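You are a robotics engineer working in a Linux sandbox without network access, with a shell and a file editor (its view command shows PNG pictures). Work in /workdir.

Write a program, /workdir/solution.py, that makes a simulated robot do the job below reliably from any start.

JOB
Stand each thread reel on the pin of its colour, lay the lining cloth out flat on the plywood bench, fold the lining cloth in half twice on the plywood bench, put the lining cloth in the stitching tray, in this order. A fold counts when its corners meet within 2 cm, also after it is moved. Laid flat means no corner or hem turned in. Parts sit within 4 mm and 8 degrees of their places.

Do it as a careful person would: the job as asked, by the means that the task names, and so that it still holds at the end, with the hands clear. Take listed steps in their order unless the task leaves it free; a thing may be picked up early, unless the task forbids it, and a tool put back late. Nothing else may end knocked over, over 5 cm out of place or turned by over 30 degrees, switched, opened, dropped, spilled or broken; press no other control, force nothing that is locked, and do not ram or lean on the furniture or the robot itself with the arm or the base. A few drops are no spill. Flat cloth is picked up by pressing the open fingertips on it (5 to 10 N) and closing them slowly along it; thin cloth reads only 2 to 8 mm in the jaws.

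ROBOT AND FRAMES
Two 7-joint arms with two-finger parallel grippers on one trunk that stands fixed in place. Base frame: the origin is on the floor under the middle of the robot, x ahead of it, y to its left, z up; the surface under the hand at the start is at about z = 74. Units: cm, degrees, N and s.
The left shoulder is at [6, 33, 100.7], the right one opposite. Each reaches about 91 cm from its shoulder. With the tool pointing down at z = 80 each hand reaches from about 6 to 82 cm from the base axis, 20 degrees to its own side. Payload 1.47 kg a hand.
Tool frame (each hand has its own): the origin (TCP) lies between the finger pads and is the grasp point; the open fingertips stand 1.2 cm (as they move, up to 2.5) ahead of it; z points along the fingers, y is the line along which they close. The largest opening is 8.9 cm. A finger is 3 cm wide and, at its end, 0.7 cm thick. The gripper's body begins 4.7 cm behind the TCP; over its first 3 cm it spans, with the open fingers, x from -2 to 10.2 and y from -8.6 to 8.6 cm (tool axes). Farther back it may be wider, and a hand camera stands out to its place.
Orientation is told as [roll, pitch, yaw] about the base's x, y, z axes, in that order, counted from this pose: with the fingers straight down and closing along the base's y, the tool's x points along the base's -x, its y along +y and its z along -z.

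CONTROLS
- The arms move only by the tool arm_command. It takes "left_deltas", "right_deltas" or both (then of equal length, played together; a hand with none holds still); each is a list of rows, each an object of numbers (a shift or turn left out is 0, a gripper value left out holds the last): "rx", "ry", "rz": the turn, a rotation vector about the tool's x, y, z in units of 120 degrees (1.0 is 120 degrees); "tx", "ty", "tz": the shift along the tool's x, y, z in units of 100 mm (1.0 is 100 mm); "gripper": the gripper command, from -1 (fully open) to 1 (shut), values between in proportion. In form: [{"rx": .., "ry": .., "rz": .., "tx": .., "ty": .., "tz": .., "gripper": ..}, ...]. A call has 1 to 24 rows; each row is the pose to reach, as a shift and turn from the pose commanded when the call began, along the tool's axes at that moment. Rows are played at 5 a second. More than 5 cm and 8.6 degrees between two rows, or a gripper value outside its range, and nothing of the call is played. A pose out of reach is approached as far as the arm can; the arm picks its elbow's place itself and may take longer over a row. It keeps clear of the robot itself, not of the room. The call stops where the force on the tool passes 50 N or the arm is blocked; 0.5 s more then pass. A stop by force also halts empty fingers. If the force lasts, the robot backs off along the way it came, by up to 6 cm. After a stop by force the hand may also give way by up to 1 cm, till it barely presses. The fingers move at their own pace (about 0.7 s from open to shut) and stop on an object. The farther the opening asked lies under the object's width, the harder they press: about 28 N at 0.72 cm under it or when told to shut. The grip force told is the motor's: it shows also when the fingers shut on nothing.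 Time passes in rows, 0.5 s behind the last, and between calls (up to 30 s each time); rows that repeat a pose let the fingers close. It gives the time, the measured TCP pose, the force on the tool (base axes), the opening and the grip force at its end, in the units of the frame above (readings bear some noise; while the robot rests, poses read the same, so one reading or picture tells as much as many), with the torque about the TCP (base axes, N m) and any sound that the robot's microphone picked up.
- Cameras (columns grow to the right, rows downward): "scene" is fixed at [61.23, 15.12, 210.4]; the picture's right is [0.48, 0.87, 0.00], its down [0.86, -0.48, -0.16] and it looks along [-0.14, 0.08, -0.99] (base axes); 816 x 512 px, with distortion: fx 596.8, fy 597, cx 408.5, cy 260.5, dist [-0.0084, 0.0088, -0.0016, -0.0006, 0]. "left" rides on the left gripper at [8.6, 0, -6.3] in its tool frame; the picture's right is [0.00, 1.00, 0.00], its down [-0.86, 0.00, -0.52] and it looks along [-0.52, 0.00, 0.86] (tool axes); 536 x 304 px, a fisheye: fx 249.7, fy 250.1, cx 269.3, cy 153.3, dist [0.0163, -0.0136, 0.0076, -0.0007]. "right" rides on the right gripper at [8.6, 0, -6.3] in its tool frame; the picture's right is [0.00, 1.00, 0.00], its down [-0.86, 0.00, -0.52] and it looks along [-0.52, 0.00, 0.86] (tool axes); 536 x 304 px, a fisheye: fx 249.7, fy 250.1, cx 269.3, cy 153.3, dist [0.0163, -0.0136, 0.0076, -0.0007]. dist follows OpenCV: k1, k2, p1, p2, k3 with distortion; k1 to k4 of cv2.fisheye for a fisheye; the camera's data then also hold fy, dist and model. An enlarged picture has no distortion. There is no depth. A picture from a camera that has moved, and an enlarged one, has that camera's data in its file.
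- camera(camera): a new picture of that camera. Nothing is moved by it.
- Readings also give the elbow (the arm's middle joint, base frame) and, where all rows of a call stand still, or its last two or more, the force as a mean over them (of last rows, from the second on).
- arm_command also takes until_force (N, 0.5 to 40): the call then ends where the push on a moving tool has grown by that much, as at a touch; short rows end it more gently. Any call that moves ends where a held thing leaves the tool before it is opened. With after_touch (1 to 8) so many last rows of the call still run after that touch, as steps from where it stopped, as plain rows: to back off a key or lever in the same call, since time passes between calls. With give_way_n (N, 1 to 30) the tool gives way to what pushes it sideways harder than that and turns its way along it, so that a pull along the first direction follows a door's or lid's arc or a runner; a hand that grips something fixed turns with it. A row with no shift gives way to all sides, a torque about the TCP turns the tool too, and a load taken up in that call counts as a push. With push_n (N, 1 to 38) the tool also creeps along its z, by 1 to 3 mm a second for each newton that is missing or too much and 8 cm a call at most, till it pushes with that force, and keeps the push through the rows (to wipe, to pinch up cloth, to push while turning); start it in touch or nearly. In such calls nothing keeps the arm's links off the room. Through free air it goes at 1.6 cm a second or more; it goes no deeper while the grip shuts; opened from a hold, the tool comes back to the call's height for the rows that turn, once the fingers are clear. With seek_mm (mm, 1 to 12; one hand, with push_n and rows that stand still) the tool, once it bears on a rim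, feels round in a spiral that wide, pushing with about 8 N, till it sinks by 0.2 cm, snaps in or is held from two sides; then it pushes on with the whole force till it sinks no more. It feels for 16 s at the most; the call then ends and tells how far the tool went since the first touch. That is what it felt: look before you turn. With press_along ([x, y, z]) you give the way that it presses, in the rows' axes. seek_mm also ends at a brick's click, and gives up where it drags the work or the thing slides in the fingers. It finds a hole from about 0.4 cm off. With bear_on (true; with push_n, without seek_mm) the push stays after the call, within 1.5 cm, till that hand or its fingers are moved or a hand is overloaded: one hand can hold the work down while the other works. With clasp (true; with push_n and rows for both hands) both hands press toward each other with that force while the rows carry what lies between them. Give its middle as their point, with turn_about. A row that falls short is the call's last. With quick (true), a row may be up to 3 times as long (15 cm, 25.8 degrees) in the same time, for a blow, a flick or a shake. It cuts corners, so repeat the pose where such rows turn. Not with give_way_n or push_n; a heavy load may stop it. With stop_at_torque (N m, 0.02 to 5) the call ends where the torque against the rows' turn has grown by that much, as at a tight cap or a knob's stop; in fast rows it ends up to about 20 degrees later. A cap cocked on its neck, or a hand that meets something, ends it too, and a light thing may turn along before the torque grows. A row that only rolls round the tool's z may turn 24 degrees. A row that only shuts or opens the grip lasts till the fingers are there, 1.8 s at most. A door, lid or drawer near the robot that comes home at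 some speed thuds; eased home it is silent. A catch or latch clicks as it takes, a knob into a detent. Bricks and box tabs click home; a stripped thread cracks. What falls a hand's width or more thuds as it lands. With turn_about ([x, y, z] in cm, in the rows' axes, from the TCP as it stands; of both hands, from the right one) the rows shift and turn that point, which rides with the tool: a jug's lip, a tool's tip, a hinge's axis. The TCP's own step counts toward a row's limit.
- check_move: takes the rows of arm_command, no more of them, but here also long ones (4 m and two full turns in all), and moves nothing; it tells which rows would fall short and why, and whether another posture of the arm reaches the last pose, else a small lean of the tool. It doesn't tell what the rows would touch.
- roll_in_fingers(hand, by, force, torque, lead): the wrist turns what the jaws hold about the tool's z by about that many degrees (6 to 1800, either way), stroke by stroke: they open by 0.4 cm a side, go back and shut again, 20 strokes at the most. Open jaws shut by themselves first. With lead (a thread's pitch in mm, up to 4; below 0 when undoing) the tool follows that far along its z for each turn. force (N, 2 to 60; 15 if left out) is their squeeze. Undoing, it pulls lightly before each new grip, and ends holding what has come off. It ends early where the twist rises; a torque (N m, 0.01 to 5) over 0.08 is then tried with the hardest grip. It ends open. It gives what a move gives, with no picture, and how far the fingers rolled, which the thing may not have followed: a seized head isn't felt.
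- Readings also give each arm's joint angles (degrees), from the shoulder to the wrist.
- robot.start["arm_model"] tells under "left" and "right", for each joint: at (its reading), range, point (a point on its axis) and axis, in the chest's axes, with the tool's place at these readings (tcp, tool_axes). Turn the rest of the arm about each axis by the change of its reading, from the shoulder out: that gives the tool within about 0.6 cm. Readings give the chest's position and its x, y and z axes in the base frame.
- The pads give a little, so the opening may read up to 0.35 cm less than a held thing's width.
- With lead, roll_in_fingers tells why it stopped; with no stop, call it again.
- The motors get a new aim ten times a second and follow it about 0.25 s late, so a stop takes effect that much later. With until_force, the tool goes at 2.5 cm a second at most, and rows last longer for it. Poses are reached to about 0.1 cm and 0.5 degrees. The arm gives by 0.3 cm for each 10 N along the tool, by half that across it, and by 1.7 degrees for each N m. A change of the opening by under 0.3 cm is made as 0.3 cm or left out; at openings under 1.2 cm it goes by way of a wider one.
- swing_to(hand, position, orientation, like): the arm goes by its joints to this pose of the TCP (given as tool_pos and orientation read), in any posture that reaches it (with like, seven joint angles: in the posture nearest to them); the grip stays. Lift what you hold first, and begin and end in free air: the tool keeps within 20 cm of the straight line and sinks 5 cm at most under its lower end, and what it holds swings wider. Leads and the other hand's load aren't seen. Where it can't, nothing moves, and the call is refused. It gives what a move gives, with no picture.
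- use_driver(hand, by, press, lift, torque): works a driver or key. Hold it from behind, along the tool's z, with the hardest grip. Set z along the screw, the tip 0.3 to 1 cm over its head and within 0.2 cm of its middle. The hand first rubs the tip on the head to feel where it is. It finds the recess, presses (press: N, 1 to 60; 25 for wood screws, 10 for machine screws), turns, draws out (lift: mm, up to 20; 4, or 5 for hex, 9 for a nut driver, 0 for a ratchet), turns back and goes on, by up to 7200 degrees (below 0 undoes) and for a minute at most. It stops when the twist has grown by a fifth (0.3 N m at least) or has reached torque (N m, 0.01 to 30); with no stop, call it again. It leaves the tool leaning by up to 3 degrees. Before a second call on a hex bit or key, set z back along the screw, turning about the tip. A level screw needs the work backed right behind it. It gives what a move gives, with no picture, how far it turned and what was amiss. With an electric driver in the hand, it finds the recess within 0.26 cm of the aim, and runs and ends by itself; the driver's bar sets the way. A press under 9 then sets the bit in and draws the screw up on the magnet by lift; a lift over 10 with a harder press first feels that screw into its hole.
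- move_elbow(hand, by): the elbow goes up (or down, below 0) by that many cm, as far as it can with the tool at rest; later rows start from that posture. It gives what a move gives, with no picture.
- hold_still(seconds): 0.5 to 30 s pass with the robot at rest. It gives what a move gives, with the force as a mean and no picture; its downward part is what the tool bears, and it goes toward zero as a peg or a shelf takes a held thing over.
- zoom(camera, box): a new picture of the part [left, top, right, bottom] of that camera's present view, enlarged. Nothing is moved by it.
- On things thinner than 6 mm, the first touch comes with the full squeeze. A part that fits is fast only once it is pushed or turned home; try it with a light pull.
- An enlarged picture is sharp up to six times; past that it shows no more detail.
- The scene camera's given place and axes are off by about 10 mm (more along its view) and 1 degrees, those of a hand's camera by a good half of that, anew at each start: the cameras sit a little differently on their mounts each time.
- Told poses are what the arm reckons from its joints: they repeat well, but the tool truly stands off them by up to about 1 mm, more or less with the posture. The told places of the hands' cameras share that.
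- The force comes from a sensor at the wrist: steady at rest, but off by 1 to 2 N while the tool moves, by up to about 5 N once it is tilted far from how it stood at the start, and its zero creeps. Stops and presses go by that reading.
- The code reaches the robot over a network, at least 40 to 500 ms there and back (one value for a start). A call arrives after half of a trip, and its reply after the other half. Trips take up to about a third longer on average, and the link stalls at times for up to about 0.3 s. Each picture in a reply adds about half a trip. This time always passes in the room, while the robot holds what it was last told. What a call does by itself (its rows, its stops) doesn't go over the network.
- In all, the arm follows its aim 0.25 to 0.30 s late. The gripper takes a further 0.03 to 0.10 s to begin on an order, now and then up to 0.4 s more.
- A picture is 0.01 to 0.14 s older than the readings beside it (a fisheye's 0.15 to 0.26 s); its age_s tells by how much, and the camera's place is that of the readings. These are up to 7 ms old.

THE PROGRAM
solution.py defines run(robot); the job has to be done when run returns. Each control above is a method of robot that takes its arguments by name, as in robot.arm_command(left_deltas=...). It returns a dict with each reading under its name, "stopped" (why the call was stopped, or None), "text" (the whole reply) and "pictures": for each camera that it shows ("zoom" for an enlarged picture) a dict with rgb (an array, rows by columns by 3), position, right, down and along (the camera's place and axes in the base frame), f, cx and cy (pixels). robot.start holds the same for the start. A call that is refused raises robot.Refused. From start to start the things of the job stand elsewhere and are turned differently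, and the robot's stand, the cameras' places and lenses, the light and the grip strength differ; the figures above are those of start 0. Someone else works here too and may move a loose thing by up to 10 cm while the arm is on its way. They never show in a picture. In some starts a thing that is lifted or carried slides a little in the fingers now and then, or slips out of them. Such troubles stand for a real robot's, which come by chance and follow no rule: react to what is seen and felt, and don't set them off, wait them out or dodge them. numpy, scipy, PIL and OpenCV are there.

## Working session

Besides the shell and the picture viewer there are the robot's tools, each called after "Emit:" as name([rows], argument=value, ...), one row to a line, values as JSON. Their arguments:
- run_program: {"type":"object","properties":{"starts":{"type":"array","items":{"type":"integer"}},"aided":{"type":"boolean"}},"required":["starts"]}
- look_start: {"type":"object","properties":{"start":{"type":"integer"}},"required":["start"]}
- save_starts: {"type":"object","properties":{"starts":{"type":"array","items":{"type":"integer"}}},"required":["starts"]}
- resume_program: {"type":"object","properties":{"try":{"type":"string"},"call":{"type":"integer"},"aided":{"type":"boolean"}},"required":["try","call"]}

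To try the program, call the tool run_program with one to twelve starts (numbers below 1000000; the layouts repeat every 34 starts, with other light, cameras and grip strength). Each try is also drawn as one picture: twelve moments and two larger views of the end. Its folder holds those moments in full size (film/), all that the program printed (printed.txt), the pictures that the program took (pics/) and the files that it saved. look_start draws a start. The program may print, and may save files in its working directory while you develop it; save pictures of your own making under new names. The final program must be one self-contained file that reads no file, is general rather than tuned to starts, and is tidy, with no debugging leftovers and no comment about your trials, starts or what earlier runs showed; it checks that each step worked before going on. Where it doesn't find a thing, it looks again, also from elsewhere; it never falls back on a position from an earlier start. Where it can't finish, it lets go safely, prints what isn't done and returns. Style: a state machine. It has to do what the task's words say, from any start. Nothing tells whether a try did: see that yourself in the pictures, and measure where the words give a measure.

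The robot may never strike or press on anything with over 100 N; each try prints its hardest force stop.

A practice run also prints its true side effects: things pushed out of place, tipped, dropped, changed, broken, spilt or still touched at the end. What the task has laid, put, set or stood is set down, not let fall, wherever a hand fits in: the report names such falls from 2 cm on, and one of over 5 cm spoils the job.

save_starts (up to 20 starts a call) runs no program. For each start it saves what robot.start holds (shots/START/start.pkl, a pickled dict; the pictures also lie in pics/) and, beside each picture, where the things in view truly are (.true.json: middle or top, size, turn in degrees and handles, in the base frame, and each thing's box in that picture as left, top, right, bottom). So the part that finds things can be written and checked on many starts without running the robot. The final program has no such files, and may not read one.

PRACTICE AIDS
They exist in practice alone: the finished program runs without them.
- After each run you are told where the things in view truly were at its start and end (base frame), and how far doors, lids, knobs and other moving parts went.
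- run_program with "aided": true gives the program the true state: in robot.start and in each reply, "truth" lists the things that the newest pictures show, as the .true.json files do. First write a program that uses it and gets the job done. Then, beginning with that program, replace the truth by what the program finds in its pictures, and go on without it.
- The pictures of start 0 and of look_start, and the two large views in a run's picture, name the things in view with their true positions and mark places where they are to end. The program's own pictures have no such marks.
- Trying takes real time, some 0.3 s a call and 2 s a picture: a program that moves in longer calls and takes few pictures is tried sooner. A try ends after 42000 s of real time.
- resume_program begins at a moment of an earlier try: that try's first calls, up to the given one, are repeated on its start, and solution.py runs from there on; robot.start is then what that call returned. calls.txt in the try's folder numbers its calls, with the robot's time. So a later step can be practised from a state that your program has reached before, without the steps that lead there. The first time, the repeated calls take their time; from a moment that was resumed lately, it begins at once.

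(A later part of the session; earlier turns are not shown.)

```bash
cd /workdir; sed -n 420,620p src/h_cloth.py; cat src/z_main.py
```

```text
        routes = self.cloth_routes(options) or cheapest(
            self.either_hand(Pinch(np.mean(spots, 0) - inset * outward, along, 8.0), sliding(slide)) for inset in (0.0, 5.0))
        if not routes:
            return self.lift_cloth
        self.slide(routes)
        return self.look_at_cloth

    # Folding it.

    def middle_line(self, heading):
        """The ends of the cloth's middle line that runs some way, and half the size that it has when folded there."""
        middles, sides = side_middles(self.cloth.corners), self.cloth.sides
        k = int(np.argmin(middles @ heading))
        return middles[[k, k - 2]], np.array([length(middles[k] - middles[k - 2]) / 2, (sides[k] + sides[k - 2]) / 8])

    def places_for_fold(self, half, landing, yaws, cost):
        """The best frames for the folded cloth. A frame's x runs along the fold and its y toward the
        hems, behind which there has to be room for their landing; the way to the front edge has to be free."""
        place = self.place
        frames = [Frame(place.corner + [ahead, aside], yaw) for ahead in np.arange(12.0, 42.0, 2.0)
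                  for aside in np.arange(45.0, 100.0, 2.0) for yaw in yaws]
        shape = filling(-half - [0.0, 3.0], half + [0.0, landing])
        points = np.array([frame.place(shape) for frame in frames])
        lane = [np.minimum(points[:, ::4], place.corner + [ahead, BENCH_WIDTH]) for ahead in (4.0, 10.0, 16.0)]
        free = place.bare(np.hstack([points, *lane])).min(1)
        frames = list(itertools.compress(frames, free > -2.0))
        costs = 8 * np.maximum(2.5 - free[free > -2.0], 0) + [cost(frame) for frame in frames]
        return [frames[k] for k in distinct(frames, costs, 12)]

    def hang_routes(self, pinches, frame, half, draped):
        """Routes for both hands to take two pinches, hang the cloth up by them and lay it down in a frame."""
        middle, back, plans = np.mean([pinch.spot for pinch in pinches], 0), frame.axes[1], []
        bite = pinches[0].opening / 2
        hang, goal = 2 * half[1] - bite + 0.5, frame.centre - (half[1] - bite) * back
        for pair in (pinches, pinches[::-1]):
            lie = bearing(pair[0].spot - pair[1].spot)
            swing = wrap(frame.yaw % 180 - lie) if draped else wrap(2 * (frame.yaw - lie)) / 2
            if abs(swing) > 130.0:
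                continue
            options = {}
            for hand, pinch in zip(HANDS, pair):
                end = Frame(goal, swing).place(pinch.spot - middle)
                runs = drape(hang, (self.place.corner[0] - end[0]) / back[0]) if draped else trail(hang, *P["drags"])
                runs += [(P["drags"][1] + 3.0, 3.4), (0.0, 0.5)]
                midway = Frame((middle + goal + 12.0 * back) / 2, swing / 2).place(pinch.spot - middle)

                def onward(hand, pinch, turn, end=end, runs=runs, midway=midway, swing=swing):
                    up = [self.body.arm[hand].reaching(at(point, BENCH_Z + hang + 2.0), tool.heading, tool.lean)
                          for point, tool in ((pinch.spot, turn), (midway, turn.turned(swing / 2, turn.pos)))[:1 + (abs(swing) > 45.0)]]
                    for lean in (20.0, 10.0):
                        yield 20.0 - lean, up + self.trailing(hand, end, back, turn.turned(swing, turn.pos), runs, lean, 3.5)

                options[hand] = self.pinch_options(hand, [pinch], pinch.spot - middle, onward)
            plans.append(self.cloth_routes(options))
        return cheapest(plans)

    def fold_once(self):
        """Hung up by the ends of its middle line, the cloth falls into halves. This fold runs across
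        the bench; if possible the hems are drawn up over its front edge."""
        ends, half = self.middle_line(way(90.0))
        line = unit(ends[1] - ends[0])
        pinches = [Pinch(end + side * CORNER_INSET * line + P["stagger"] / 2 * across(line), across(line), 5.0) for end, side in zip(ends, (1, -1))]

        def cost(frame):
            return length((frame.centre - HANDY_PLACE) * [1.0, 0.5]) + abs(wrap(2 * frame.yaw - 180.0)) / 4

        routes = next(filter(None, (self.hang_routes(pinches, frame, half, draped)
                                    for draped, landing, yaws in ((True, 1.0, range(74, 107, 8)), (False, 9.0, (-90, 90)))
                                    for frame in self.places_for_fold(half, landing, yaws, cost))), None)
        self.tries["pinches"] += 1
        if not routes or self.tries["pinches"] > 3:
            return self.lift_cloth
        if not self.take(routes) or max(map(self.body.opening, HANDS)) > 0.8:
            self.spread({route.hand: route.note for route in routes})
            return self.look_at_cloth
        self.folds, self.tries["pinches"] = 1, 0
        self.trail_down(routes, 10.0)
        self.release(*legs(routes, -3, -1), 3.5)
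        return self.look_at_cloth

    def over_routes(self, corners, k):
        """Routes for a hand to sweep up both layers at the middle of a strip's end and lay them on its other end."""
        (end, inward), (other_end, back) = side_of(corners, k), side_of(corners, k - 2)
        pinch = Pinch(end + P["odepth"] * inward, inward, P["odepth"] + 1.5, P["oforce"], True, P["ostep"], 16.0)
        goal = other_end + (P["odepth"] - P["oshort"]) * back
        ahead = unit(goal - pinch.spot)

        def onward(hand, pinch, turn):
            last = turn.turned(wrap(bearing(-back) - bearing(inward)), turn.pos)
            opened = last.touching(at(goal, BENCH_Z + 0.7), 3.0)
            yield 0.0, [*[turn.touching(at(pinch.spot + run * ahead, BENCH_Z + z)) for run, z in ((0.5, 2.5), (8.0, 10.0))],
                        *[last.touching(at(goal - run * ahead, BENCH_Z + z)) for run, z in ((12.0, 10.0), (2.3, 3.5), (0.0, 0.7))],
                        opened, opened.at_height(TRAVEL_Z)]

        return self.either_hand(pinch, onward)

    def fold_again(self):
        """One end of the strip is laid on the other. If only the top layer comes up, the other end is tried."""
        corners, sides = self.cloth.corners, self.cloth.sides
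        short = int(np.argmin(sides[:2] + sides[2:]))
        ends = sorted((short, short + 2), key=lambda k: side_middles(corners)[k, 1], reverse=self.tries["pinches"] % 2 == 0)
        routes = next(filter(None, (self.over_routes(corners, k) for k in ends)), None)
        self.tries["pinches"] += 1
        if not routes or self.tries["pinches"] > 4:
            return self.lift_cloth
        route, = routes
        if not self.take(routes) or self.body.opening(route.hand) < TWO_LAYERS:
            self.spread({route.hand: route.note})
            return self.look_at_cloth
        self.folds, self.tries["pinches"] = 2, 0
        up, *over, down, opened, _ = legs(routes, 2)
        self.body.move({**up, "speed": 6.0}, *over, speed=12.0)
        self.body.move(down, until_force=TOUCH)
        self.release(down, opened, 3.0)
        return self.look_at_cloth

    # Putting it away.

    def push_routes(self, shift):
        """Routes for a hand to push the folded cloth along by a side: with two fingers apart, or shut where there is little room."""
        corners = self.cloth.corners
        side, inward = side_of(corners, int(np.argmin(side_middles(corners) @ shift)))
        pushers = [(Pinch(side - (half + 0.8) * inward, sweep, opening, 4.0, most_tilt=16.0), 0.8 + give)
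                   for sweep, opening, half, give in ((across(inward), 8.0, 1.5, P["give"]), (inward, 0.0, FINGER_THICKNESS, P["give"]))]
        return next(filter(None, (self.either_hand(pusher, sliding((length(shift) + slack) * inward)) for pusher, slack in pushers)), [])

    def push_to_edge(self):
        """Pushes the folded cloth till a little of it overhangs the bench's front edge; sideways
        first, if no hand could take it from there to the tray."""
        corners, place = self.cloth.corners, self.place
        middle, inward, _ = near_side(corners)
        short = (middle[0] - place.corner[0] + OVERHANG) / inward[0]
        ahead = -short * inward * (short > 0.8)

        def will_do(aside):
            lane = [rim + shift for rim in (self.cloth.rim[::8],) for shift in (aside / 2, aside, aside + ahead / 2, aside + ahead)]
            return place.bare(np.maximum(lane, place.corner + [1.0, 0.0])).min() > -0.5 and self.routes_to_tray(corners + aside + ahead)

        aside = next(filter(will_do, (by * across(inward) for by in sorted(range(-24, 25, 3), key=abs))), None)
        self.tries["pushes"] += 1
        if aside is None or self.tries["pushes"] > 6:
            return self.lift_cloth
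        if not aside.any() and not ahead.any():
            return self.put_in_tray
        routes = self.push_routes(aside + unit(aside)) if aside.any() else self.push_routes(ahead)
        if not routes:
            return self.lift_cloth
        self.slide(routes)
        return self.look_at_cloth

    def tray_routes(self, scoop, span, quarter):
        """Routes for a hand to lift the folded cloth, carry it hanging to a side of the tray and draw it in over the rim."""
        tray, hang = self.place.tray, span - SCOOP_DEPTH + 1.5
        back, half = way(tray.yaw + 90 * quarter), TRAY_BAY_HALF[quarter % 2]
        beyond = half - SCOOP_DEPTH - min(3.0, half - span / 2)
        goal, outside = tray.place(TRAY_BAY) - beyond * back, beyond + BAY_TO_OUTSIDE[quarter]
        rim = (SEATED_TOP_Z if quarter == 1 else TRAY_RIM_Z) - BENCH_Z
        carried = hang + (1.0 if (scoop.spot - goal) @ back > outside + 3.0 else SEATED_TOP_Z - BENCH_Z)
        runs = [(outside + 3.5, carried), (outside + 3.5, hang + 0.5), (outside - 3.5, rim + 9.5), (beyond + half - 6.5, rim + 7.5), (2.5, 4.5), (0.0, 1.5)]

        def onward(hand, scoop, turn):
            shut = scoop.pose(turn, 0.0, BENCH_Z + 0.5, 0.0)
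            up = [shut, *[shut.shifted(at(run * scoop.sweep, z)) for run, z in ((1.0, 5.0), (6.0, hang), (8.0, carried))]]
            least = wrap(2 * (bearing(back) - bearing(scoop.sweep))) / 2
            for swing, lean in itertools.product(least + np.array(P["flips"]), P["leans"]):
                yield abs(swing) / 20 + abs(lean - 15.0) / 4, up + self.trailing(hand, goal, back, turn.turned(swing, turn.pos), runs, lean, 5.0)

        return self.either_hand(scoop, onward)

    def routes_to_tray(self, corners):
        """The same for a cloth that overhangs the bench, by the tray's side that is easiest to come by."""
        (middle, inward, span), tray = near_side(corners), self.place.tray
        opening = (SCOOP_DEPTH + 0.8) * math.cos(math.radians(SCOOP_CANT))
        scoop = Scoop(middle + SCOOP_DEPTH * inward, inward, opening, 6.0, most_tilt=28.0)
        quarters = sorted(range(4), key=lambda quarter: (quarter == 1) - way(tray.yaw + 90 * quarter) @ unit(middle - tray.centre))
        return next(filter(None, (self.tray_routes(scoop, span, quarter) for quarter in quarters)), None)

    def put_in_tray(self):
        routes = self.routes_to_tray(self.cloth.corners)
        if not self.take(routes):
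            raise Setback("the lining cloth is not in the fingers")
        self.trail_down(routes, 9.0)
        self.release(*legs(routes, -3, -1), 5.0)
        return self.look_at_cloth

    def recover_cloth(self):
        """After a setback: a hanging cloth is laid down, a low one let go; then hands up and another look."""
        body = self.body
        self.note_holds()
        self.tries["hanging"] += 1
        if any(body.pose(hand).pos[2] > TRAVEL_Z for hand in self.holding) and self.tries["hanging"] % 3:
            return self.lay_cloth
        if self.holding:
            body.attempt({hand: body.pose(hand).at_height(BENCH_Z + 4.0) for hand in self.holding}, until_force=8)
        body.move({"open": dict.fromkeys(HANDS, PINCH_OPENING), "wait": 0.6})
        self.holding = {}
        for hand in HANDS:
            body.withdraw(hand, TRAVEL_Z, self.place.blocks())
        return self.look_at_cloth


# ---------------------------------------------------------------- the state machine

MOST_STATES, MOST_SETBACKS, MOST_SECONDS = 400, 40, 3000.0
CLOTH_STEPS = ("laid out flat", "folded once", "folded twice", "in the stitching tray")


class Job(ReelStates, ClothStates):
    """Each state does one step, checks it and returns the next state. A setback leads to the
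    fallback state of the present part of the job."""

    def __init__(self, robot):
        self.body = Body(robot)
        self.place = Workplace(self.body)
        self.fallback = self.survey
        self.tries = Counter()
        self.colour = self.hand = self.tilt = self.spot = self.lying = None
        self.last_seen = at(self.place.corner + [25.0, 95.0], BENCH_Z)
        self.gripping, self.barred = False, []
        self.cloth = None
        self.holding = {}
        self.folds = self.cloth_steps = self.lifted_area = 0
        self.laid_away = False

    def run(self):
        state = self.survey
        for _ in range(MOST_STATES):
            if not state or self.tries["setbacks"] > MOST_SETBACKS or self.body.readings["time_s"] > MOST_SECONDS:
                break
            try:
                state = self.enter(state)
            except (Setback, self.body.robot.Refused):
                self.tries["setbacks"] += 1
                state = self.fallback
        if state:
            self.give_up()
        for colour in set(COLOURS) - self.place.seated:
            print(f"Not done: the {colour} reel is not on its pin.")
        for step in CLOTH_STEPS[self.cloth_steps:]:
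            print(f"Not done: the lining cloth is not {step}.")

    def enter(self, state):
        return state()

    def give_up(self):
        """Sets down what a hand holds and takes both hands up."""
        body = self.body
        holders = [self.hand] if self.gripping else list(self.holding)
        with suppress(Setback, body.robot.Refused):
            if holders:
                body.attempt({hand: body.pose(hand).at_height(BENCH_Z + 3.5) for hand in holders}, until_force=3)
            body.attempt({"open": dict.fromkeys(HANDS, PINCH_OPENING), "wait": 0.8})
            for hand in HANDS:
                body.withdraw(hand, TRAVEL_Z, self.place.furniture())


def run(robot):
    Job(robot).run()
```

```bash
cd /workdir; cat src/a_head.py src/c_body.py
```

```text
import itertools
import math
from collections import Counter
from contextlib import suppress
from dataclasses import dataclass, replace
from functools import cached_property

import cv2
import numpy as np
from scipy import ndimage
from scipy.optimize import least_squares
from scipy.spatial.transform import Rotation

HANDS = ("left", "right")
SIDE = {"left": 1.0, "right": -1.0}
OTHER = {"left": "right", "right": "left"}
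UP = np.array([0.0, 0.0, 1.0])
MAX_OPENING = 8.9

# Sizes of the things of the job, in cm.
BENCH_Z, BENCH_DEPTH, BENCH_WIDTH = 74.0, 79.0, 116.5
BOARD_HALF, BOARD_THICKNESS = (15.0, 4.0), 0.9
REEL_RADIUS, REEL_HEIGHT, BORE_RADIUS = 1.5, 5.6, 0.46
TRAY_HALF, TRAY_RIM_Z, TRAY_FLOOR_Z = (14.0, 19.0), 77.5, 74.5
TRAY_BAY, TRAY_BAY_HALF = (0.0, -3.5), (13.0, 14.5)
BAY_TO_OUTSIDE = (14.0, 22.5, 14.0, 15.5)  # the second is over the pins
PIN_ROW, PIN_SPACING, PIN_TOP_Z = 14.7, 5.4, 79.5
DISC_RADIUS, DISC_Z = 2.2, 76.0
SEATED_TOP_Z = DISC_Z + REEL_HEIGHT
CLOTH_SIDES, CLOTH_THICKNESS = (37.1, 43.0), 0.2
COLOURS = ("pink", "black", "white", "blue", "yellow")


def unit(v):
    v = np.asarray(v, float)
    return v / np.maximum(np.linalg.norm(v, axis=-1, keepdims=True), 1e-9)


def length(v):
    return np.linalg.norm(np.asarray(v, float), axis=-1)


def wrap(angle):
    return (angle + 180.0) % 360.0 - 180.0


def bearing(v):
    return math.degrees(math.atan2(v[1], v[0]))


def way(angle):
    return np.array([math.cos(math.radians(angle)), math.sin(math.radians(angle))])


def across(v):
    return np.array([-v[1], v[0]])


def at(xy, z):
    """Points of the plan, put at a height."""
    xy = np.asarray(xy, float)[..., :2]
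    return np.concatenate([xy, np.broadcast_to(np.asarray(z, float)[..., None], xy.shape[:-1] + (1,))], -1)


def turning(vector):
    """The matrix of a rotation vector in degrees."""
    return cv2.Rodrigues(np.radians(np.asarray(vector, float)))[0]


def spokes(count):
    angles = np.arange(count) * 2 * np.pi / count
    return np.column_stack([np.cos(angles), np.sin(angles)])


# ---------------------------------------------------------------- motion

SWIVELS = (0.0, -25.0, 25.0)


class Setback(Exception):
    """A step has not gone as planned; the state machine looks again and decides anew."""


class NoWay(Setback):
    """An arm can't get where it should; it has touched nothing."""


def block(centre, half=(0.0, 0.0), top=300.0, bottom=0.0, yaw=0.0, rounding=0.0):
    """An upright obstacle: a box in the plan, grown by rounding."""
    return [centre[0], centre[1], *half, *way(yaw), rounding, bottom, top]


def gaps(points, blocks):
    """The distance of each point from the nearest block; below zero inside."""
    nearest = np.full(points.shape[:-1], np.inf)
    for x, y, half_x, half_y, c, s, rounding, bottom, top in blocks:
        dx, dy = points[..., 0] - x, points[..., 1] - y
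        a, b = np.abs(c * dx + s * dy) - half_x, np.abs(c * dy - s * dx) - half_y
        side = np.hypot(np.maximum(a, 0), np.maximum(b, 0)) + np.minimum(np.maximum(a, b), 0) - rounding
        over = np.maximum(points[..., 2] - top, bottom - points[..., 2])
        gap = np.hypot(np.maximum(side, 0), np.maximum(over, 0)) + np.minimum(np.maximum(side, over), 0)
        nearest = np.minimum(nearest, gap)
    return nearest


def apart(balls, other_balls):
    """The room to spare between the balls of the two arms, for each pair of postures."""
    (middles, radii), (others, other_radii) = balls, other_balls
    squares = (np.square(middles).sum(2)[:, :, None] + np.square(others).sum(2)[:, None]
               - 2 * middles @ others.transpose(0, 2, 1))
    return (np.sqrt(np.maximum(squares, 0)) - radii[:, None] - other_radii).min((1, 2)) - 2.0


def between(keys, counts):
    """The poses along key poses, so many to each leg."""
    return [a.blend(b, k / n) for a, b, n in zip(keys, keys[1:], counts) for k in range(1, n + 1)]


def steps_needed(a, b, shift, turn):
    turned = abs(b.heading - a.heading) + length(np.subtract(b.lean, a.lean))
    return max(1, math.ceil(max(length(b.pos - a.pos) / shift, turned / turn)))


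def leg_counts(options):
    """How many poses each leg needs to be checked at, whichever of the options is taken."""
    return np.max([[steps_needed(a, b, 4.0, 12.0) for a, b in zip(keys, keys[1:])]
                   for _, keys, *_ in options], 0).astype(int)


@dataclass
class Route:
    """Key poses for a hand, the postures along them, and the least room to spare in cm."""
    hand: str
    keys: list
    postures: np.ndarray
    room: float
    cost: float
    note: object = None

    @property
    def price(self):
        return self.cost + 40 * max(0.0, 1.0 - self.room)


def total_price(routes):
    return sum(route.price for route in routes)


class Body:
    """The two arms: their readings, and moves that keep clear of the blocks around them."""

    MARGINS = np.repeat([2.0, 0.7, 0.1], [len(ARM_BALLS), len(HAND_BALLS), 2 * len(FINGER_BALLS)])

    def __init__(self, robot):
        self.robot = robot
        self.readings = dict(robot.start)
        self.arm = {h: Arm(h, robot.start["chest position"]) for h in HANDS}

    def call(self, control, **arguments):
        reply = getattr(self.robot, control)(**arguments)
        self.readings.update(reply)
        return reply

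    @staticmethod
    def check(reply):
        if reply["stopped"]:
            raise Setback(reply["stopped"])

    def opening(self, hand):
        return self.readings[hand + "_width"]

    def force(self, hand):
        return np.array(self.readings[hand + "_ft_force"])

    def joints(self, hand):
        return np.array(self.readings[hand + "_joint angles"], float)

    def pose(self, hand):
        """The measured pose; its heading is unwound as the wrist joint is."""
        turn = Rotation.from_euler("xyz", self.readings[hand + "_orientation"], degrees=True)
        pose = Pose.from_axes(self.readings[hand + "_tool_pos"], turn.as_matrix() * [-1.0, 1.0, -1.0])
        return self.arm[hand].unwound(pose, self.joints(hand)[6])

    # Planning.

    def room(self, hand, postures, opening, blocks, other=None):
        """For each posture, the room to spare among blocks and beside the other arm's postures."""
        middles, radii = self.arm[hand].balls(postures.reshape(-1, 7), opening)
        spare = gaps(middles, blocks) - radii - self.MARGINS
        solid = len(ARM_BALLS) + len(HAND_BALLS)
        above = middles[:, :solid, 2] - BENCH_Z - (radii + self.MARGINS)[:solid]
        hand_and_upper_arm = ((middles[:, len(ARM_BALLS):], radii[len(ARM_BALLS):]), (middles[:, :UPPER_ARM], radii[:UPPER_ARM]))
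        room = np.min([spare.min(1), above.min(1), apart(*hand_and_upper_arm) + 1.0], 0)
        if other is not None:
            room = np.minimum(room, apart((middles, radii), self.arm[OTHER[hand]].balls(other.reshape(-1, 7), opening)))
        return room.reshape(postures.shape[:-1])

    def routes(self, hand, options, opening, blocks, other=None, counts=None, onward=False):
        """The routes for those options that a hand can follow, from any posture or onward from its
        present one. An option is a cost, a list of key poses and perhaps a note."""
        arm = self.arm[hand]
        if onward:
            swivels, first = np.zeros(len(options)), np.tile(self.joints(hand), (len(options), 1))
        else:
            swivels = np.repeat(SWIVELS, len(options))
            first, reached = arm.solve([option[1][0] for option in options] * len(SWIVELS), swivels)
            options = list(itertools.compress(options * len(SWIVELS), reached))
            swivels, first = swivels[reached], first[reached]
        if not options:
            return []
        counts = leg_counts(options) if counts is None else counts
        postures, kept = arm.follow(first, [between(option[1], counts) for option in options])
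        if not kept.any():
            return []
        rooms = self.room(hand, postures[kept], opening, blocks, other).min(1)
        return [Route(hand, options[k][1], postures[k], room, options[k][0] + abs(swivels[k]) / 10, *options[k][2:])
                for k, room in zip(np.flatnonzero(kept), rooms)]

    def clear_route(self, hand, options, opening, blocks, **how):
        """The cheapest route with room to spare, or None."""
        options = sorted(options, key=lambda option: option[0])
        for first in range(0, len(options), 40):
            routes = [r for r in self.routes(hand, options[first:first + 40], opening, blocks, **how) if r.room > 0]
            if routes:
                return min(routes, key=lambda route: route.price)
        return None

    def best_route(self, hand, options, opening, blocks):
        """The same beside the other arm as it stands; there has to be one."""
        route = self.clear_route(hand, options, opening, blocks, other=self.joints(OTHER[hand]))
        if route is None:
            raise NoWay(f"no clear route for the {hand} hand")
        return route

    def routes_together(self, options, opening, blocks, **how):
        """The cheapest routes that hands can follow in step, given options for each; none if there are none."""
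        counts = leg_counts(itertools.chain(*options.values()))
        choices = []
        for hand in sorted(options, reverse=True):
            choices.append([route for route in self.routes(hand, options[hand], opening, blocks, counts=counts, **how)
                            if route.room > 0])
            if not choices[-1]:
                return []
        balls = {id(route): self.arm[route.hand].balls(route.postures, opening) for route in itertools.chain(*choices)}
        for routes in sorted(itertools.product(*choices), key=total_price)[:400]:
            first = routes[0]
            if all(apart(balls[id(first)], balls[id(route)]).min() > 0 for route in routes[1:]):
                return list(routes)
        return []

    def swing_room(self, hand, starts, ends, blocks):
        """The room to spare along swings between postures."""
        shares = np.linspace(0.0, 1.0, 17)[:, None]
        postures = starts[:, None] * (1 - shares) + ends[:, None] * shares
        return self.room(hand, postures, self.opening(hand), blocks, self.joints(OTHER[hand]))

    # Moving.

    def swing(self, hand, posture, splits=3):
        """Goes to a posture by the joints, in parts if the tool would stray far from a straight line."""
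        arm = self.arm[hand]
        postures = np.linspace(self.joints(hand), posture, 9)
        pos, axes = arm.tool(*arm.links(postures))
        strays = length(pos - np.linspace(pos[0], pos[-1], 9)).max() > 19 or pos[:, 2].min() < pos[::8, 2].min() - 4
        if not (strays and splits):
            orientation = Rotation.from_matrix(axes[-1] * [-1.0, 1.0, -1.0]).as_euler("xyz", degrees=True)
            try:
                return self.check(self.call("swing_to", hand=hand, position=pos[-1].tolist(),
                                            orientation=orientation.tolist(), like=posture.tolist()))
            except self.robot.Refused as refusal:
                if not splits:
                    raise NoWay(str(refusal)) from refusal
        self.swing(hand, postures[4], splits - 1)
        return self.swing(hand, posture, splits - 1)

    def travel(self, route, blocks):
        """Swings a hand to the beginning of a route, by way of another posture if need be."""
        hand, arm = route.hand, self.arm[route.hand]
        start, end = self.joints(hand)[None], route.postures[:1]
        direct = self.swing_room(hand, start, end, blocks)[0]
        needed = min(direct[0] - 0.5, direct[-1] - 0.5, 0.0)
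        if direct.min() < needed:
            here, there = self.pose(hand), route.keys[0]
            poses = [here.blend(there, t).shifted([ahead, aside, up]) for aside in (0.0, -12.0)
                     for ahead in (0.0, 10.0, -12.0) for up in (4.0, 10.0, -5.0, 18.0) for t in (0.5, 0.0, 1.0)]
            stops, reached = arm.solve(poses * len(SWIVELS), np.repeat(SWIVELS, len(poses)))
            followed, kept = arm.follow(start.repeat(len(poses), 0), [between([here, pose], [8]) for pose in poses])
            stops, reached = np.vstack([stops, followed[:, -1]]), np.concatenate([reached, kept])
            room = np.minimum(self.swing_room(hand, start, stops, blocks), self.swing_room(hand, stops, end, blocks))
            room = np.where(reached, np.minimum(room.min(1), needed), -np.inf)
            if max(room.max(), direct.min()) < needed - 1.0:
                raise NoWay(f"no clear way for the {hand} arm")
            if room.max() > direct.min():
                self.swing(hand, stops[room.argmax()])
        self.swing(hand, end[0])

    def raise_elbow(self, hand):
        """Brings an elbow that has drifted aside back up; the tool stays where it is."""
        if abs(self.joints(hand)[2]) > 25.0:
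            with suppress(self.robot.Refused):
                self.call("move_elbow", hand=hand, by=12.0)

    def withdraw(self, hand, height, blocks):
        """Takes a hand up to a height, by the way that leaves most room."""
        here = self.pose(hand)
        ends = [here.at_height(max(height, here.pos[2])).shifted(by) for by in [(0.0, 0.0), *5.0 * spokes(8)]]
        starts = np.tile(self.joints(hand), (len(ends), 1))
        postures, kept = self.arm[hand].follow(starts, [between([here, end], [6]) for end in ends])
        room = self.room(hand, postures, self.opening(hand), blocks, self.joints(OTHER[hand]))
        self.attempt({hand: ends[np.argmax(np.minimum(room, 0.0).mean(1) + kept)]}, speed=12.0)

    def play(self, tracks, aims=None, **options):
        """Plays lists of (pose, opening), a list for each hand, and returns the last reply. Hands
        that press on something go on from the aims that they were last given."""
        count = len(next(iter(tracks.values())))
        aims = aims or {h: self.pose(h) for h in tracks}
        for first in range(0, count, 24):
            rows = {h + "_deltas": self.rows(t[first - 1][0] if first else aims[h], t[first:first + 24])
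                    for h, t in tracks.items()}
            reply = self.call("arm_command", **rows, **options)
            if reply["stopped"]:
                break
        return reply

    @staticmethod
    def rows(now, track):
        back = now.axes.T
        rows = []
        for pose, opening in track:
            shift = back @ (pose.pos - now.pos) / 10.0
            turn = Rotation.from_matrix(back @ pose.axes).as_rotvec(degrees=True) / 120.0
            row = dict(zip(("tx", "ty", "tz", "rx", "ry", "rz"), map(float, (*shift, *turn))))
            if opening is not None:
                row["gripper"] = float(np.clip(1.0 - 2.0 * opening / MAX_OPENING, -1.0, 1.0))
            rows.append(row)
        return rows

    def attempt(self, *legs, speed=22.0, **options):
        """Goes through legs and returns the last reply. A leg maps hands to poses and may hold
        "speed" (cm/s), "open" (hands to openings) and "wait" (seconds at its end)."""
        hands = [h for h in HANDS if any(h in leg or h in leg.get("open", {}) for leg in legs)]
        last = {h: self.pose(h) for h in hands}
        tracks = {h: [] for h in hands}
        for leg in legs:
            goal = {h: leg.get(h, last[h]) for h in hands}
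            count = max(steps_needed(last[h], goal[h], leg.get("speed", speed) / 5.0, 7.5) for h in hands)
            for h in hands:
                poses = between([last[h], goal[h]], [count]) + [goal[h]] * round(5 * leg.get("wait", 0))
                tracks[h] += [(pose, leg.get("open", {}).get(h)) for pose in poses]
            last = goal
        return self.play(tracks, **options)

    def move(self, *legs, **options):
        """The same for a move that must not be stopped."""
        self.check(self.attempt(*legs, **options))
```

```bash
cd /workdir; cat src/f_world.py src/e_outline.py; cat exp/v4.py exp/x12.py dev/z.sh
```

```text
# ---------------------------------------------------------------- the workplace

HAND_CAMERA, HAND_CAMERA_AIM = np.array([8.6, 0.0, -6.3]), unit([-0.42, 0.0, 0.91])
TRAVEL_Z, SHELF_Z = 91.0, 116.0


class Workplace:
    """What is known of the bench and the things on it, and the ways to look at them."""

    def __init__(self, body):
        self.body = body
        pictures = body.robot.start["pictures"]
        self.cameras = {name: Camera(name, pictures[name]) for name in ("scene", *HANDS)}
        self.first_views = [self.view(name, pictures[name]) for name in self.cameras]
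        self.corner = find_bench(self.first_views)
        self.doubt = 2.0
        self.tray = self.board = None
        self.standing, self.seated, self.heap = {}, set(), []
        self.parkings = {}

    @property
    def bounds(self):
        return self.corner, self.corner + [BENCH_DEPTH, BENCH_WIDTH]

    def pin(self, colour):
        return self.tray.place(PINS[COLOURS.index(colour)])

    def seat(self, colour):
        """Where the top of a reel is on its pin."""
        return at(self.pin(colour), SEATED_TOP_Z)

    def reel_tops(self, but=None):
        tops = {**self.standing, **{colour: self.seat(colour) for colour in self.seated}}
        return [top for colour, top in tops.items() if colour != but]

    def ground(self, xy):
        """The height of what a reel stands on at a place."""
        if (np.abs(self.tray.local(xy)) < TRAY_HALF).all():
            return DISC_Z if self.tray.local(xy)[1] > PIN_ROW - 3.4 else TRAY_FLOOR_Z
        on_board = self.board and (np.abs(self.board.local(xy)) < BOARD_HALF).all()
        return BENCH_Z + BOARD_THICKNESS if on_board else BENCH_Z

    def furniture(self):
        """The walls along the bench's left and far edges, the shelf on struts over its far right
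        corner, the robot's own stand and all that is behind it."""
        (_, right), (far, left) = self.bounds
        return [block((50.0, left + 50.3), (200.0, 50.0), rounding=self.doubt),
                block((far + 50.0, 0.0), (50.0, 200.0), rounding=self.doubt),
                block((far, right), (28.5, 35.0), 130.0, 113.5, rounding=self.doubt),
                *[block((far, right + aside), (out, 1.0), 130.0, low, rounding=self.doubt)
                  for aside in (3.2, 31.7) for out, low in ((8.0, 103.0), (15.0, 107.0), (22.0, 110.5))],
                block((4.0, 0.0), (11.5, 48.0), BENCH_Z + 0.1),
                block((-5.0, 0.0), rounding=3.0),
                block((-67.0, 0.0), (50.0, 200.0))]

    def blocks(self, but=None):
        """All that the hands must keep off, but for one reel."""
        blocks = self.furniture() + self.heap
        blocks += [block(top, top=top[2], rounding=REEL_RADIUS) for top in self.reel_tops(but)]
        blocks += [block(pin, top=PIN_TOP_Z, rounding=0.3) for pin in self.tray.place(PINS)] + self.board_blocks()
        x, y = np.subtract(TRAY_HALF, 0.5)
        for middle, half in (((x, 0), (0, y)), ((-x, 0), (0, y)), ((0, -y), (x, 0)), ((0, y), (x, 0))):
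            blocks.append(block(self.tray.place(middle), half, TRAY_RIM_Z, yaw=self.tray.yaw, rounding=0.5))
        return blocks + [block(self.pin("white"), (x, 3.4), DISC_Z, yaw=self.tray.yaw)]

    def board_blocks(self):
        board = self.board
        return [block(board.centre, BOARD_HALF, BENCH_Z + BOARD_THICKNESS, yaw=board.yaw)] if board else []

    def bare(self, points):
        """How far points of the bench are from its front edge, the tray and the board."""
        blocks = [block(self.tray.centre, TRAY_HALF, yaw=self.tray.yaw, rounding=0.5), *self.board_blocks()]
        return np.minimum(gaps(at(points, BENCH_Z / 2), blocks), points[..., 0] - self.corner[0])

    def in_tray(self, points):
        return (np.abs(self.tray.local(points) - TRAY_BAY) < np.add(TRAY_BAY_HALF, 0.5)).all()

    def overall(self, height=86.0):
        """The furniture, and a layer over the whole bench that covers whatever may be on it."""
        return self.furniture() + [block(np.mean(self.bounds, 0), (BENCH_DEPTH / 2, BENCH_WIDTH / 2), height)]

    def go(self, route):
        self.body.travel(route, self.overall())

    def view(self, name, picture):
        body = self.body
        arms = [body.arm[h].balls(body.joints(h)[None], body.opening(h)) for h in HANDS]
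        return View(self.cameras[name], picture, [ball for middles, radii in arms for ball in zip(middles[0], radii)])

    def look(self, name):
        return self.view(name, self.body.call("camera", camera=name)["pictures"][name])

    def look_closer(self, points):
        """An enlarged picture of the scene that covers some points."""
        whole = self.first_views[0]
        pixels = whole.pixels(points, anywhere=True).reshape(-1, 2)
        low = np.clip(pixels.min(0), 0, whole.size - 60)
        box = [int(v) for v in (*low, *np.clip(pixels.max(0), low + 60, whole.size))]
        return self.view("scene", self.body.call("zoom", camera="scene", box=box)["pictures"]["zoom"])

    def nearer_hand(self, point):
        return min(HANDS, key=lambda hand: length(point[:2] - self.body.arm[hand].shoulder[:2]))

    def look_at(self, hand, target, turn=0.0, tilt=25.0, distance=28.0):
        """Points a hand's camera at a target, as nearly from the asked side as the arm can."""
        outward = self.body.arm[hand].outward(target)
        options = []
        for t, lean, far in itertools.product(range(-100, 101, 20), (0, 12, 25, 40, 55), (0, 5, 12)):
            pose = Pose.tilted(target, outward + t, lean)
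            pose = pose.shifted(-pose.axes @ (HAND_CAMERA + (distance + far) * HAND_CAMERA_AIM))
            behind = max(0.0, self.corner[0] - pose.pos[0])
            options.append((abs(t - turn) + abs(lean - tilt) + 4 * far + 10 * behind, [pose]))
        self.go(self.body.best_route(hand, options, MAX_OPENING, self.overall()))
        return self.look(hand)

    def parking(self, hand):
        """A place on a hand's own side, out of the other's way and the scene camera's view."""
        if (hand, self.doubt) not in self.parkings:
            arm, options = self.body.arm[hand], []
            for facing, reach, z in itertools.product(range(-20, 61, 10), (25, 30, 36), (95, 101)):
                pos = at(arm.shoulder[:2] + reach * way(SIDE[hand] * facing), z)
                options.append((2 * abs(reach - 30) - z / 3 - facing, [Pose.tilted(pos, SIDE[hand] * (facing - 15))]))
            lane = Grid(self.corner + [2.0, 20.0], self.corner + [50.0, 97.0], 1.5).points(BENCH_Z)

            def price(route):
                middles, radii = arm.balls(route.postures, PINCH_OPENING)
                view = View(self.cameras["scene"], self.first_views[0].picture, zip(middles[0], radii))
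                return route.price + 3 * view.hidden(lane).sum()

            routes = self.body.routes(hand, options, MAX_OPENING, self.overall())
            self.parkings[hand, self.doubt] = min(routes, key=lambda route: (route.room < 0, price(route)))
        return self.parkings[hand, self.doubt]

    def park(self, hand):
        route = self.parking(hand)
        if length(self.body.pose(hand).pos - route.keys[0].pos) > 1.0:
            self.go(route)

    def loose_tops(self, view, reach=200.0):
        """The reel tops over the bench in a view but for those at the pins, which a pin on a pale disc may feign."""
        low, high = np.clip(view.position[:2] + [[-reach], [reach]], *self.bounds)
        pins = self.tray.place(PINS)
        return [(top, colour) for top, colour in find_reel_tops(view, low - 1.0, high + 1.0)
                if length(pins - view.slid(top, DISC_Z)[:2]).min() > DISC_RADIUS
                and length(pins - view.slid(top, SEATED_TOP_Z)[:2]).min() > REEL_RADIUS]

    def calibrate(self, views):
        """Adjusts the cameras and the places of tray and reels till all their lines of sight meet."""
        tops = [(view, top, colour) for view in views for top, colour in self.loose_tops(view)]
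        named = [(top, colour) for view, top, colour in tops if colour and length(top - view.position) < 70.0]
        reels = {colour: np.median([top for top, c in named if c == colour], 0) for _, colour in named}
        sightings = []
        for view in views:
            tray = find_tray(view, self.tray.centre - 30.0, self.tray.centre + 30.0)
            seen = {COLOURS.index(colour): disc for colour, disc in (find_discs(view, tray) if tray else {}).items()}
            for k, guess in enumerate(reels.values(), len(PINS)):
                near = min((top for v, top, _ in tops if v is view), key=lambda t: length(t - guess), default=guess + 9)
                if length(near - guess) < (4.5 if view.camera.name == "scene" else 3.0):
                    seen[k] = near
            if seen:
                sightings.append((view, list(seen), view.pixels(list(seen.values()), anywhere=True)))
        doubts = np.concatenate([camera.doubt for camera in self.cameras.values()])

        def misses(unknowns, heights, height_doubt, tolerance):
            errors, tray, places = np.split(unknowns, [len(doubts), len(doubts) + 3])
            for camera, error in zip(self.cameras.values(), errors.reshape(3, -1)):
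                camera.error = error
            self.tray, self.standing = Frame(tray[:2], tray[2]), dict(zip(reels, places.reshape(-1, 3)))
            marks = np.vstack([at(self.tray.place(PINS), DISC_Z), places.reshape(-1, 3)])
            off = np.vstack([view.pixels(marks[seen], anywhere=True) - pixels for view, seen, pixels in sightings]) / 0.5
            off /= np.sqrt(1 + length(off) / tolerance + (length(off) / (3 * tolerance)) ** 2)[:, None]
            return np.concatenate([errors / doubts, (places[2::3] - heights) / height_doubt, off.ravel()])

        unknowns = np.concatenate([0 * doubts, self.tray.centre, [self.tray.yaw], *reels.values()])
        for height_doubt, tolerance in ((0.5, 20.0), (0.03, 3.0)):
            heights = np.array([self.ground(self.standing.get(c, reels[c])) + REEL_HEIGHT for c in reels])
            unknowns = least_squares(misses, unknowns, args=(heights, height_doubt, tolerance), max_nfev=10).x
            misses(unknowns, heights, height_doubt, tolerance)
            self.board = find_board([v for v in views if v.camera.name != "right"], *self.bounds, self.tray)
        self.corner, self.doubt = find_bench(self.first_views + views[-1:]), 0.0

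    def fit_tray(self, middles):
        """Moves the tray so that its pins are under the middles of their colours."""
        if middles:
            own = np.array([PINS[COLOURS.index(colour)] for colour in middles])
            seen = np.array(list(middles.values()))[:, :2]
            yaw = bearing((own[:, 0] - own[:, 0].mean()) @ seen) if len(middles) > 2 else self.tray.yaw
            self.tray = Frame(seen.mean(0) - Frame(np.zeros(2), yaw).place(own.mean(0)), yaw)

    def note_tray(self, view):
        """Brings the tray's place up to date. Returns the free discs and the seated tops that show."""
        def marks(tray):
            tops = find_seated(view, tray)
            discs = {c: middle for c, middle in find_discs(view, tray).items() if c not in self.seated | set(tops)}
            return len(discs) + len(tops), tray, discs, tops

        found = marks(self.tray)
        if found[0] < 3:
            middle = self.pin("white")
            rough = find_tray(view, middle - 28.0, middle + 28.0, self.seated, self.tray.yaw + np.arange(-60, 61, 2))
            found = max(found, marks(rough or self.tray), key=lambda option: option[0])
        _, self.tray, discs, tops = found
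        self.fit_tray({**discs, **tops})
        return discs, tops

    def note_reels(self, view):
        """Brings the places of the standing reels in a hand's view up to date. Returns their colours."""
        seen = set()
        for top, colour in self.loose_tops(view, 26.0):
            z = self.ground(top) + REEL_HEIGHT
            if gaps(at(top, BENCH_Z), self.heap) > 2.0 or top[2] < z + 0.7:
                top = view.slid(top, z)
            lost = set(COLOURS) - self.seated - set(self.standing)
            known = [c for c, old in self.standing.items() if length((top - old)[:2]) < 2.4]
            if known and colour not in lost:
                colour = known[0]
            elif len(lost) == 1 and not colour:
                colour, = lost
            if colour and colour not in self.seated | seen:
                self.standing = {c: old for c, old in self.standing.items() if c not in known} | {colour: top}
                seen.add(colour)
        return seen

    def note_heap(self, view):
        """Covers the cloth with blocks that grow higher toward its middle."""
        grid = Grid(*self.bounds, 0.5)
        inside = ndimage.distance_transform_edt(largest_patch(cloth_share(view.tones_at(grid.points(76.0))) > 0.5))
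        cells = np.argwhere(inside[::7, ::7] > 1) * 7
        self.heap = [block(grid.place(cell), top=min(83.0, 77.5 + 0.6 * inside[tuple(cell)]), rounding=2.0)
                     for cell in cells]

    def cloth_outline(self):
        """The cloth as the scene camera sees it, or a hand's where the shelf is in the way."""
        for hand in HANDS:
            self.park(hand)
        grid = Grid(self.bounds[0] - 4.0, self.bounds[1], 0.5)
        points = grid.points(BENCH_Z)
        scene = self.look("scene")
        self.note_tray(scene)
        points = points[largest_patch(cloth_share(scene.tones_at(points)) > 0.5)]
        if not len(points):
            raise Setback("the lining cloth is not to be seen")
        around, middle = points[::5, None] + at(4.0 * spokes(8), 0.0), points.mean(0)
        z = self.ground(middle) + CLOTH_THICKNESS
        if self.in_tray(middle) and gaps(scene.slid(around, SHELF_Z), self.furniture()).min() < 0:
            bay = at(self.tray.place(TRAY_BAY), z)
            return Outline(self.look_at(self.nearer_hand(bay), bay, tilt=12.0, distance=38.0), bay - 26.0, bay + 26.0, z)
        return Outline(self.look_closer(around), points.min(0) - 4.0, points.max(0) + 4.0, z)


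# ---------------------------------------------------------------- seeing the cloth

def cloth_share(seen):
    """From 0 beside the red cloth to 1 on it; a half on its edge."""
    return np.nan_to_num(np.clip(seen[..., 1] / 0.84, 0, 1) * (seen[..., 2] < 0.17 + 0.25 * seen[..., 1]))


def largest_patch(mask):
    labels, count = ndimage.label(ndimage.binary_opening(mask, iterations=2))
    if not count:
        return labels > 0
    patch = labels == 1 + np.bincount(labels.ravel())[1:].argmax()
    return ndimage.binary_fill_holes(ndimage.binary_dilation(patch, iterations=3, mask=mask))


def fit_line(points):
    """A point of the line through points, its way from first to last, and how far they stray from it."""
    middle = points.mean(0)
    _, spread, axes = np.linalg.svd(points - middle, full_matrices=False)
    return middle, axes[0] * np.sign(axes[0] @ (points[-1] - points[0]) + 1e-9), spread[1] / math.sqrt(len(points))


def crossing(a, a_way, b, b_way):
    return a + a_way * ((b - a) @ across(b_way)) / (a_way @ across(b_way) + 1e-9)


@dataclass
class Tip:
    """A point of the cloth's outline that juts out. ways: along the outline, ahead and back.
    corner: where these would meet. quality: from 0 to 1, how much it looks like a free corner of the cloth."""
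    index: int
    point: np.ndarray
    ways: tuple
    corner: np.ndarray
    quality: float


class Outline:
    """The cloth as a view shows it in the plan. rim: points around it, anticlockwise, STEP apart."""

    STEP = 0.25

    def __init__(self, view, low, high, z=BENCH_Z + CLOTH_THICKNESS):
        self.grid = Grid(low, high, 0.125)
        seen = cv2.GaussianBlur(np.nan_to_num(view.tones_at(self.grid.points(z))), (0, 0), 0.8)
        self.mask = largest_patch(cloth_share(seen) > 0.5)
        self.area = self.mask.sum() * self.grid.cell ** 2
        if self.area < 60.0:
            raise Setback("the lining cloth is not to be seen")
        contours, _ = cv2.findContours(self.mask.astype(np.uint8), cv2.RETR_EXTERNAL, cv2.CHAIN_APPROX_NONE)
        rim = ndimage.gaussian_filter1d(self.grid.place(max(contours, key=len)[:, 0, ::-1]), 1.0, axis=0, mode="wrap")
        run = np.concatenate([[0.0], np.cumsum(length(np.diff(rim, axis=0)))])
        self.rim = np.column_stack([np.interp(np.arange(0.0, run[-1], self.STEP), run, line) for line in rim.T])
        self.depth = ndimage.distance_transform_edt(self.mask) * self.grid.cell
        lightness = seen[..., 0]
        self.creases = np.abs(cv2.GaussianBlur(lightness, (0, 0), 1.0) - cv2.GaussianBlur(lightness, (0, 0), 3.0))

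    def stretch(self, index, start, end):
        """The rim's points between two distances along it from a point."""
        steps = np.linspace(start, end, round(abs(end - start) / self.STEP) + 1) / self.STEP
        return self.rim[(index + np.round(steps).astype(int)) % len(self.rim)]

    @cached_property
    def tips(self):
        ahead, back = unit(np.roll(self.rim, -8, 0) - self.rim), unit(self.rim - np.roll(self.rim, 8, 0))
        turn = np.degrees(np.arctan2((across(back.T).T * ahead).sum(1), (back * ahead).sum(1)))
        return [self.tip(k) for k in np.flatnonzero((turn > 30) & (turn == ndimage.maximum_filter1d(turn, 21, mode="wrap")))]

    def tip(self, index):
        (a, ahead, a_stray), (b, back, b_stray) = (fit_line(self.stretch(index, 0.75 * s, 5.0 * s)) for s in (1, -1))
        point = self.rim[index]
        angle = (bearing(back) - bearing(ahead)) % 360
        corner = crossing(a, ahead, b, back)
        blunt = length(corner - point)
        inside = point + Grid((0.0, 0.0), (6.0, 6.0), 0.25).points(0.0)[..., :2] @ np.array([ahead, back])
        inside = inside[self.grid.read(self.depth, inside) > 0.9]
        creased = np.mean(self.grid.read(self.creases, inside) > 0.02) if len(inside) else 1.0
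        quality = (np.interp(angle, (15, 50, 78, 100, 125, 160), (0.5, 0.8, 1.0, 1.0, 0.3, 0.1))
                   * np.interp(blunt, (0.4, 1.2), (1.0, 0.5))
                   * np.interp(a_stray + b_stray, (0.08, 0.3), (1.0, 0.6))
                   * np.interp(creased, (0.02, 0.3), (1.0, 0.6)))
        return Tip(index, point, (ahead, back), corner if blunt < 1.5 else point, float(quality))

    def worth(self, a, b):
        """How likely it is that the cloth falls open when it hangs from two tips: most of all if
        a whole edge runs from the one to the other."""
        apart = length(a.point - b.point)
        run = self.STEP * min((a.index - b.index) % len(self.rim), (b.index - a.index) % len(self.rim))
        whole = max(np.interp(run - side, (-9.0, -1.0, 1.0, 5.0), (0.0, 1.0, 1.0, 0.0)) * weight
                    for side, weight in zip(CLOTH_SIDES, (1.0, 0.85)))
        straight = np.interp(apart / run, (0.82, 0.95, 0.99), (0.0, 0.8, 1.0))
        return (a.quality + b.quality + min(a.quality, b.quality)) * (0.4 + whole * straight) * min(apart / 32.0, 1.0)

    @cached_property
    def corners(self):
        """Those of the four-sided figure that fits the rim, anticlockwise."""
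        corners = cv2.boxPoints(cv2.minAreaRect(self.rim.astype(np.float32))).astype(float)
        for tolerance in (3.0, 1.0):
            sides = []
            for a, b in zip(corners, np.roll(corners, -1, 0)):
                along, off = Frame(a, bearing(b - a)).local(self.rim).T
                near = (np.abs(off) < tolerance) & (along > tolerance) & (along < length(b - a) - tolerance)
                sides.append(fit_line(self.rim[near])[:2] if near.sum() > 20 else (a, unit(b - a)))
            corners = np.array([crossing(*sides[k - 1], *sides[k]) for k in range(4)])
        return corners

    @property
    def sides(self):
        return length(np.roll(self.corners, -1, 0) - self.corners)

    @property
    def unevenness(self):
        """How far the rim and its four-sided figure are apart at the most."""
        figure = self.corners.astype(np.float32)
        return max(max(abs(cv2.pointPolygonTest(figure, tuple(point), True)) for point in self.rim[::2]),
                   length(self.rim[:, None] - self.corners).min(0).max())
def experiment(name,j):
    j.folds=2; j.place.seated=set(); P['gates']=(.9,2.,3.,3.)
    look(j,'packet'); R=j.push_routes(np.array([0,12.])); log('NOTE pusher',R[0].note[0]); j.slide(R); nxt=look(j,'aside')
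    for n in range(5):
        if nxt is None or nxt==j.lift_cloth: break
        tag=nxt.__name__; nxt=j.enter(nxt)
        if nxt==j.look_at_cloth: nxt=look(j,tag)

LIMIT[:]=[2600,3000]
_rng=np.random.default_rng()
_c=lambda *a:a[_rng.integers(len(a))]
def draw():
    c=_c
    P.update(op=c(8.,8.6),inset=c(.5,1.),stagger=c(.3,.8),draped=c(True,True,False),dop=c(7.,8.),dridge=True)
    log('PARAM',{k:P[k] for k in('op','inset','stagger','draped','dop')})
_look=Job.look_at_cloth
def _look2(self):
    n=_look(self)
    if n is None: log('DONE'); n=self.lift_cloth
    if n==self.fold_once: draw()
    return n
_look2.__name__='look_at_cloth'
Job.look_at_cloth=_look2
P['gates']=(.9,1.5,2.0,2.5)
MOST_SECONDS=9000
#!/bin/bash
cd /workdir; echo "Q=dict($2)" > exp/q.py; ./build.sh exp/dbg.py exp/res.py exp/wlib.py exp/slib.py exp/q.py exp/$1.py
```

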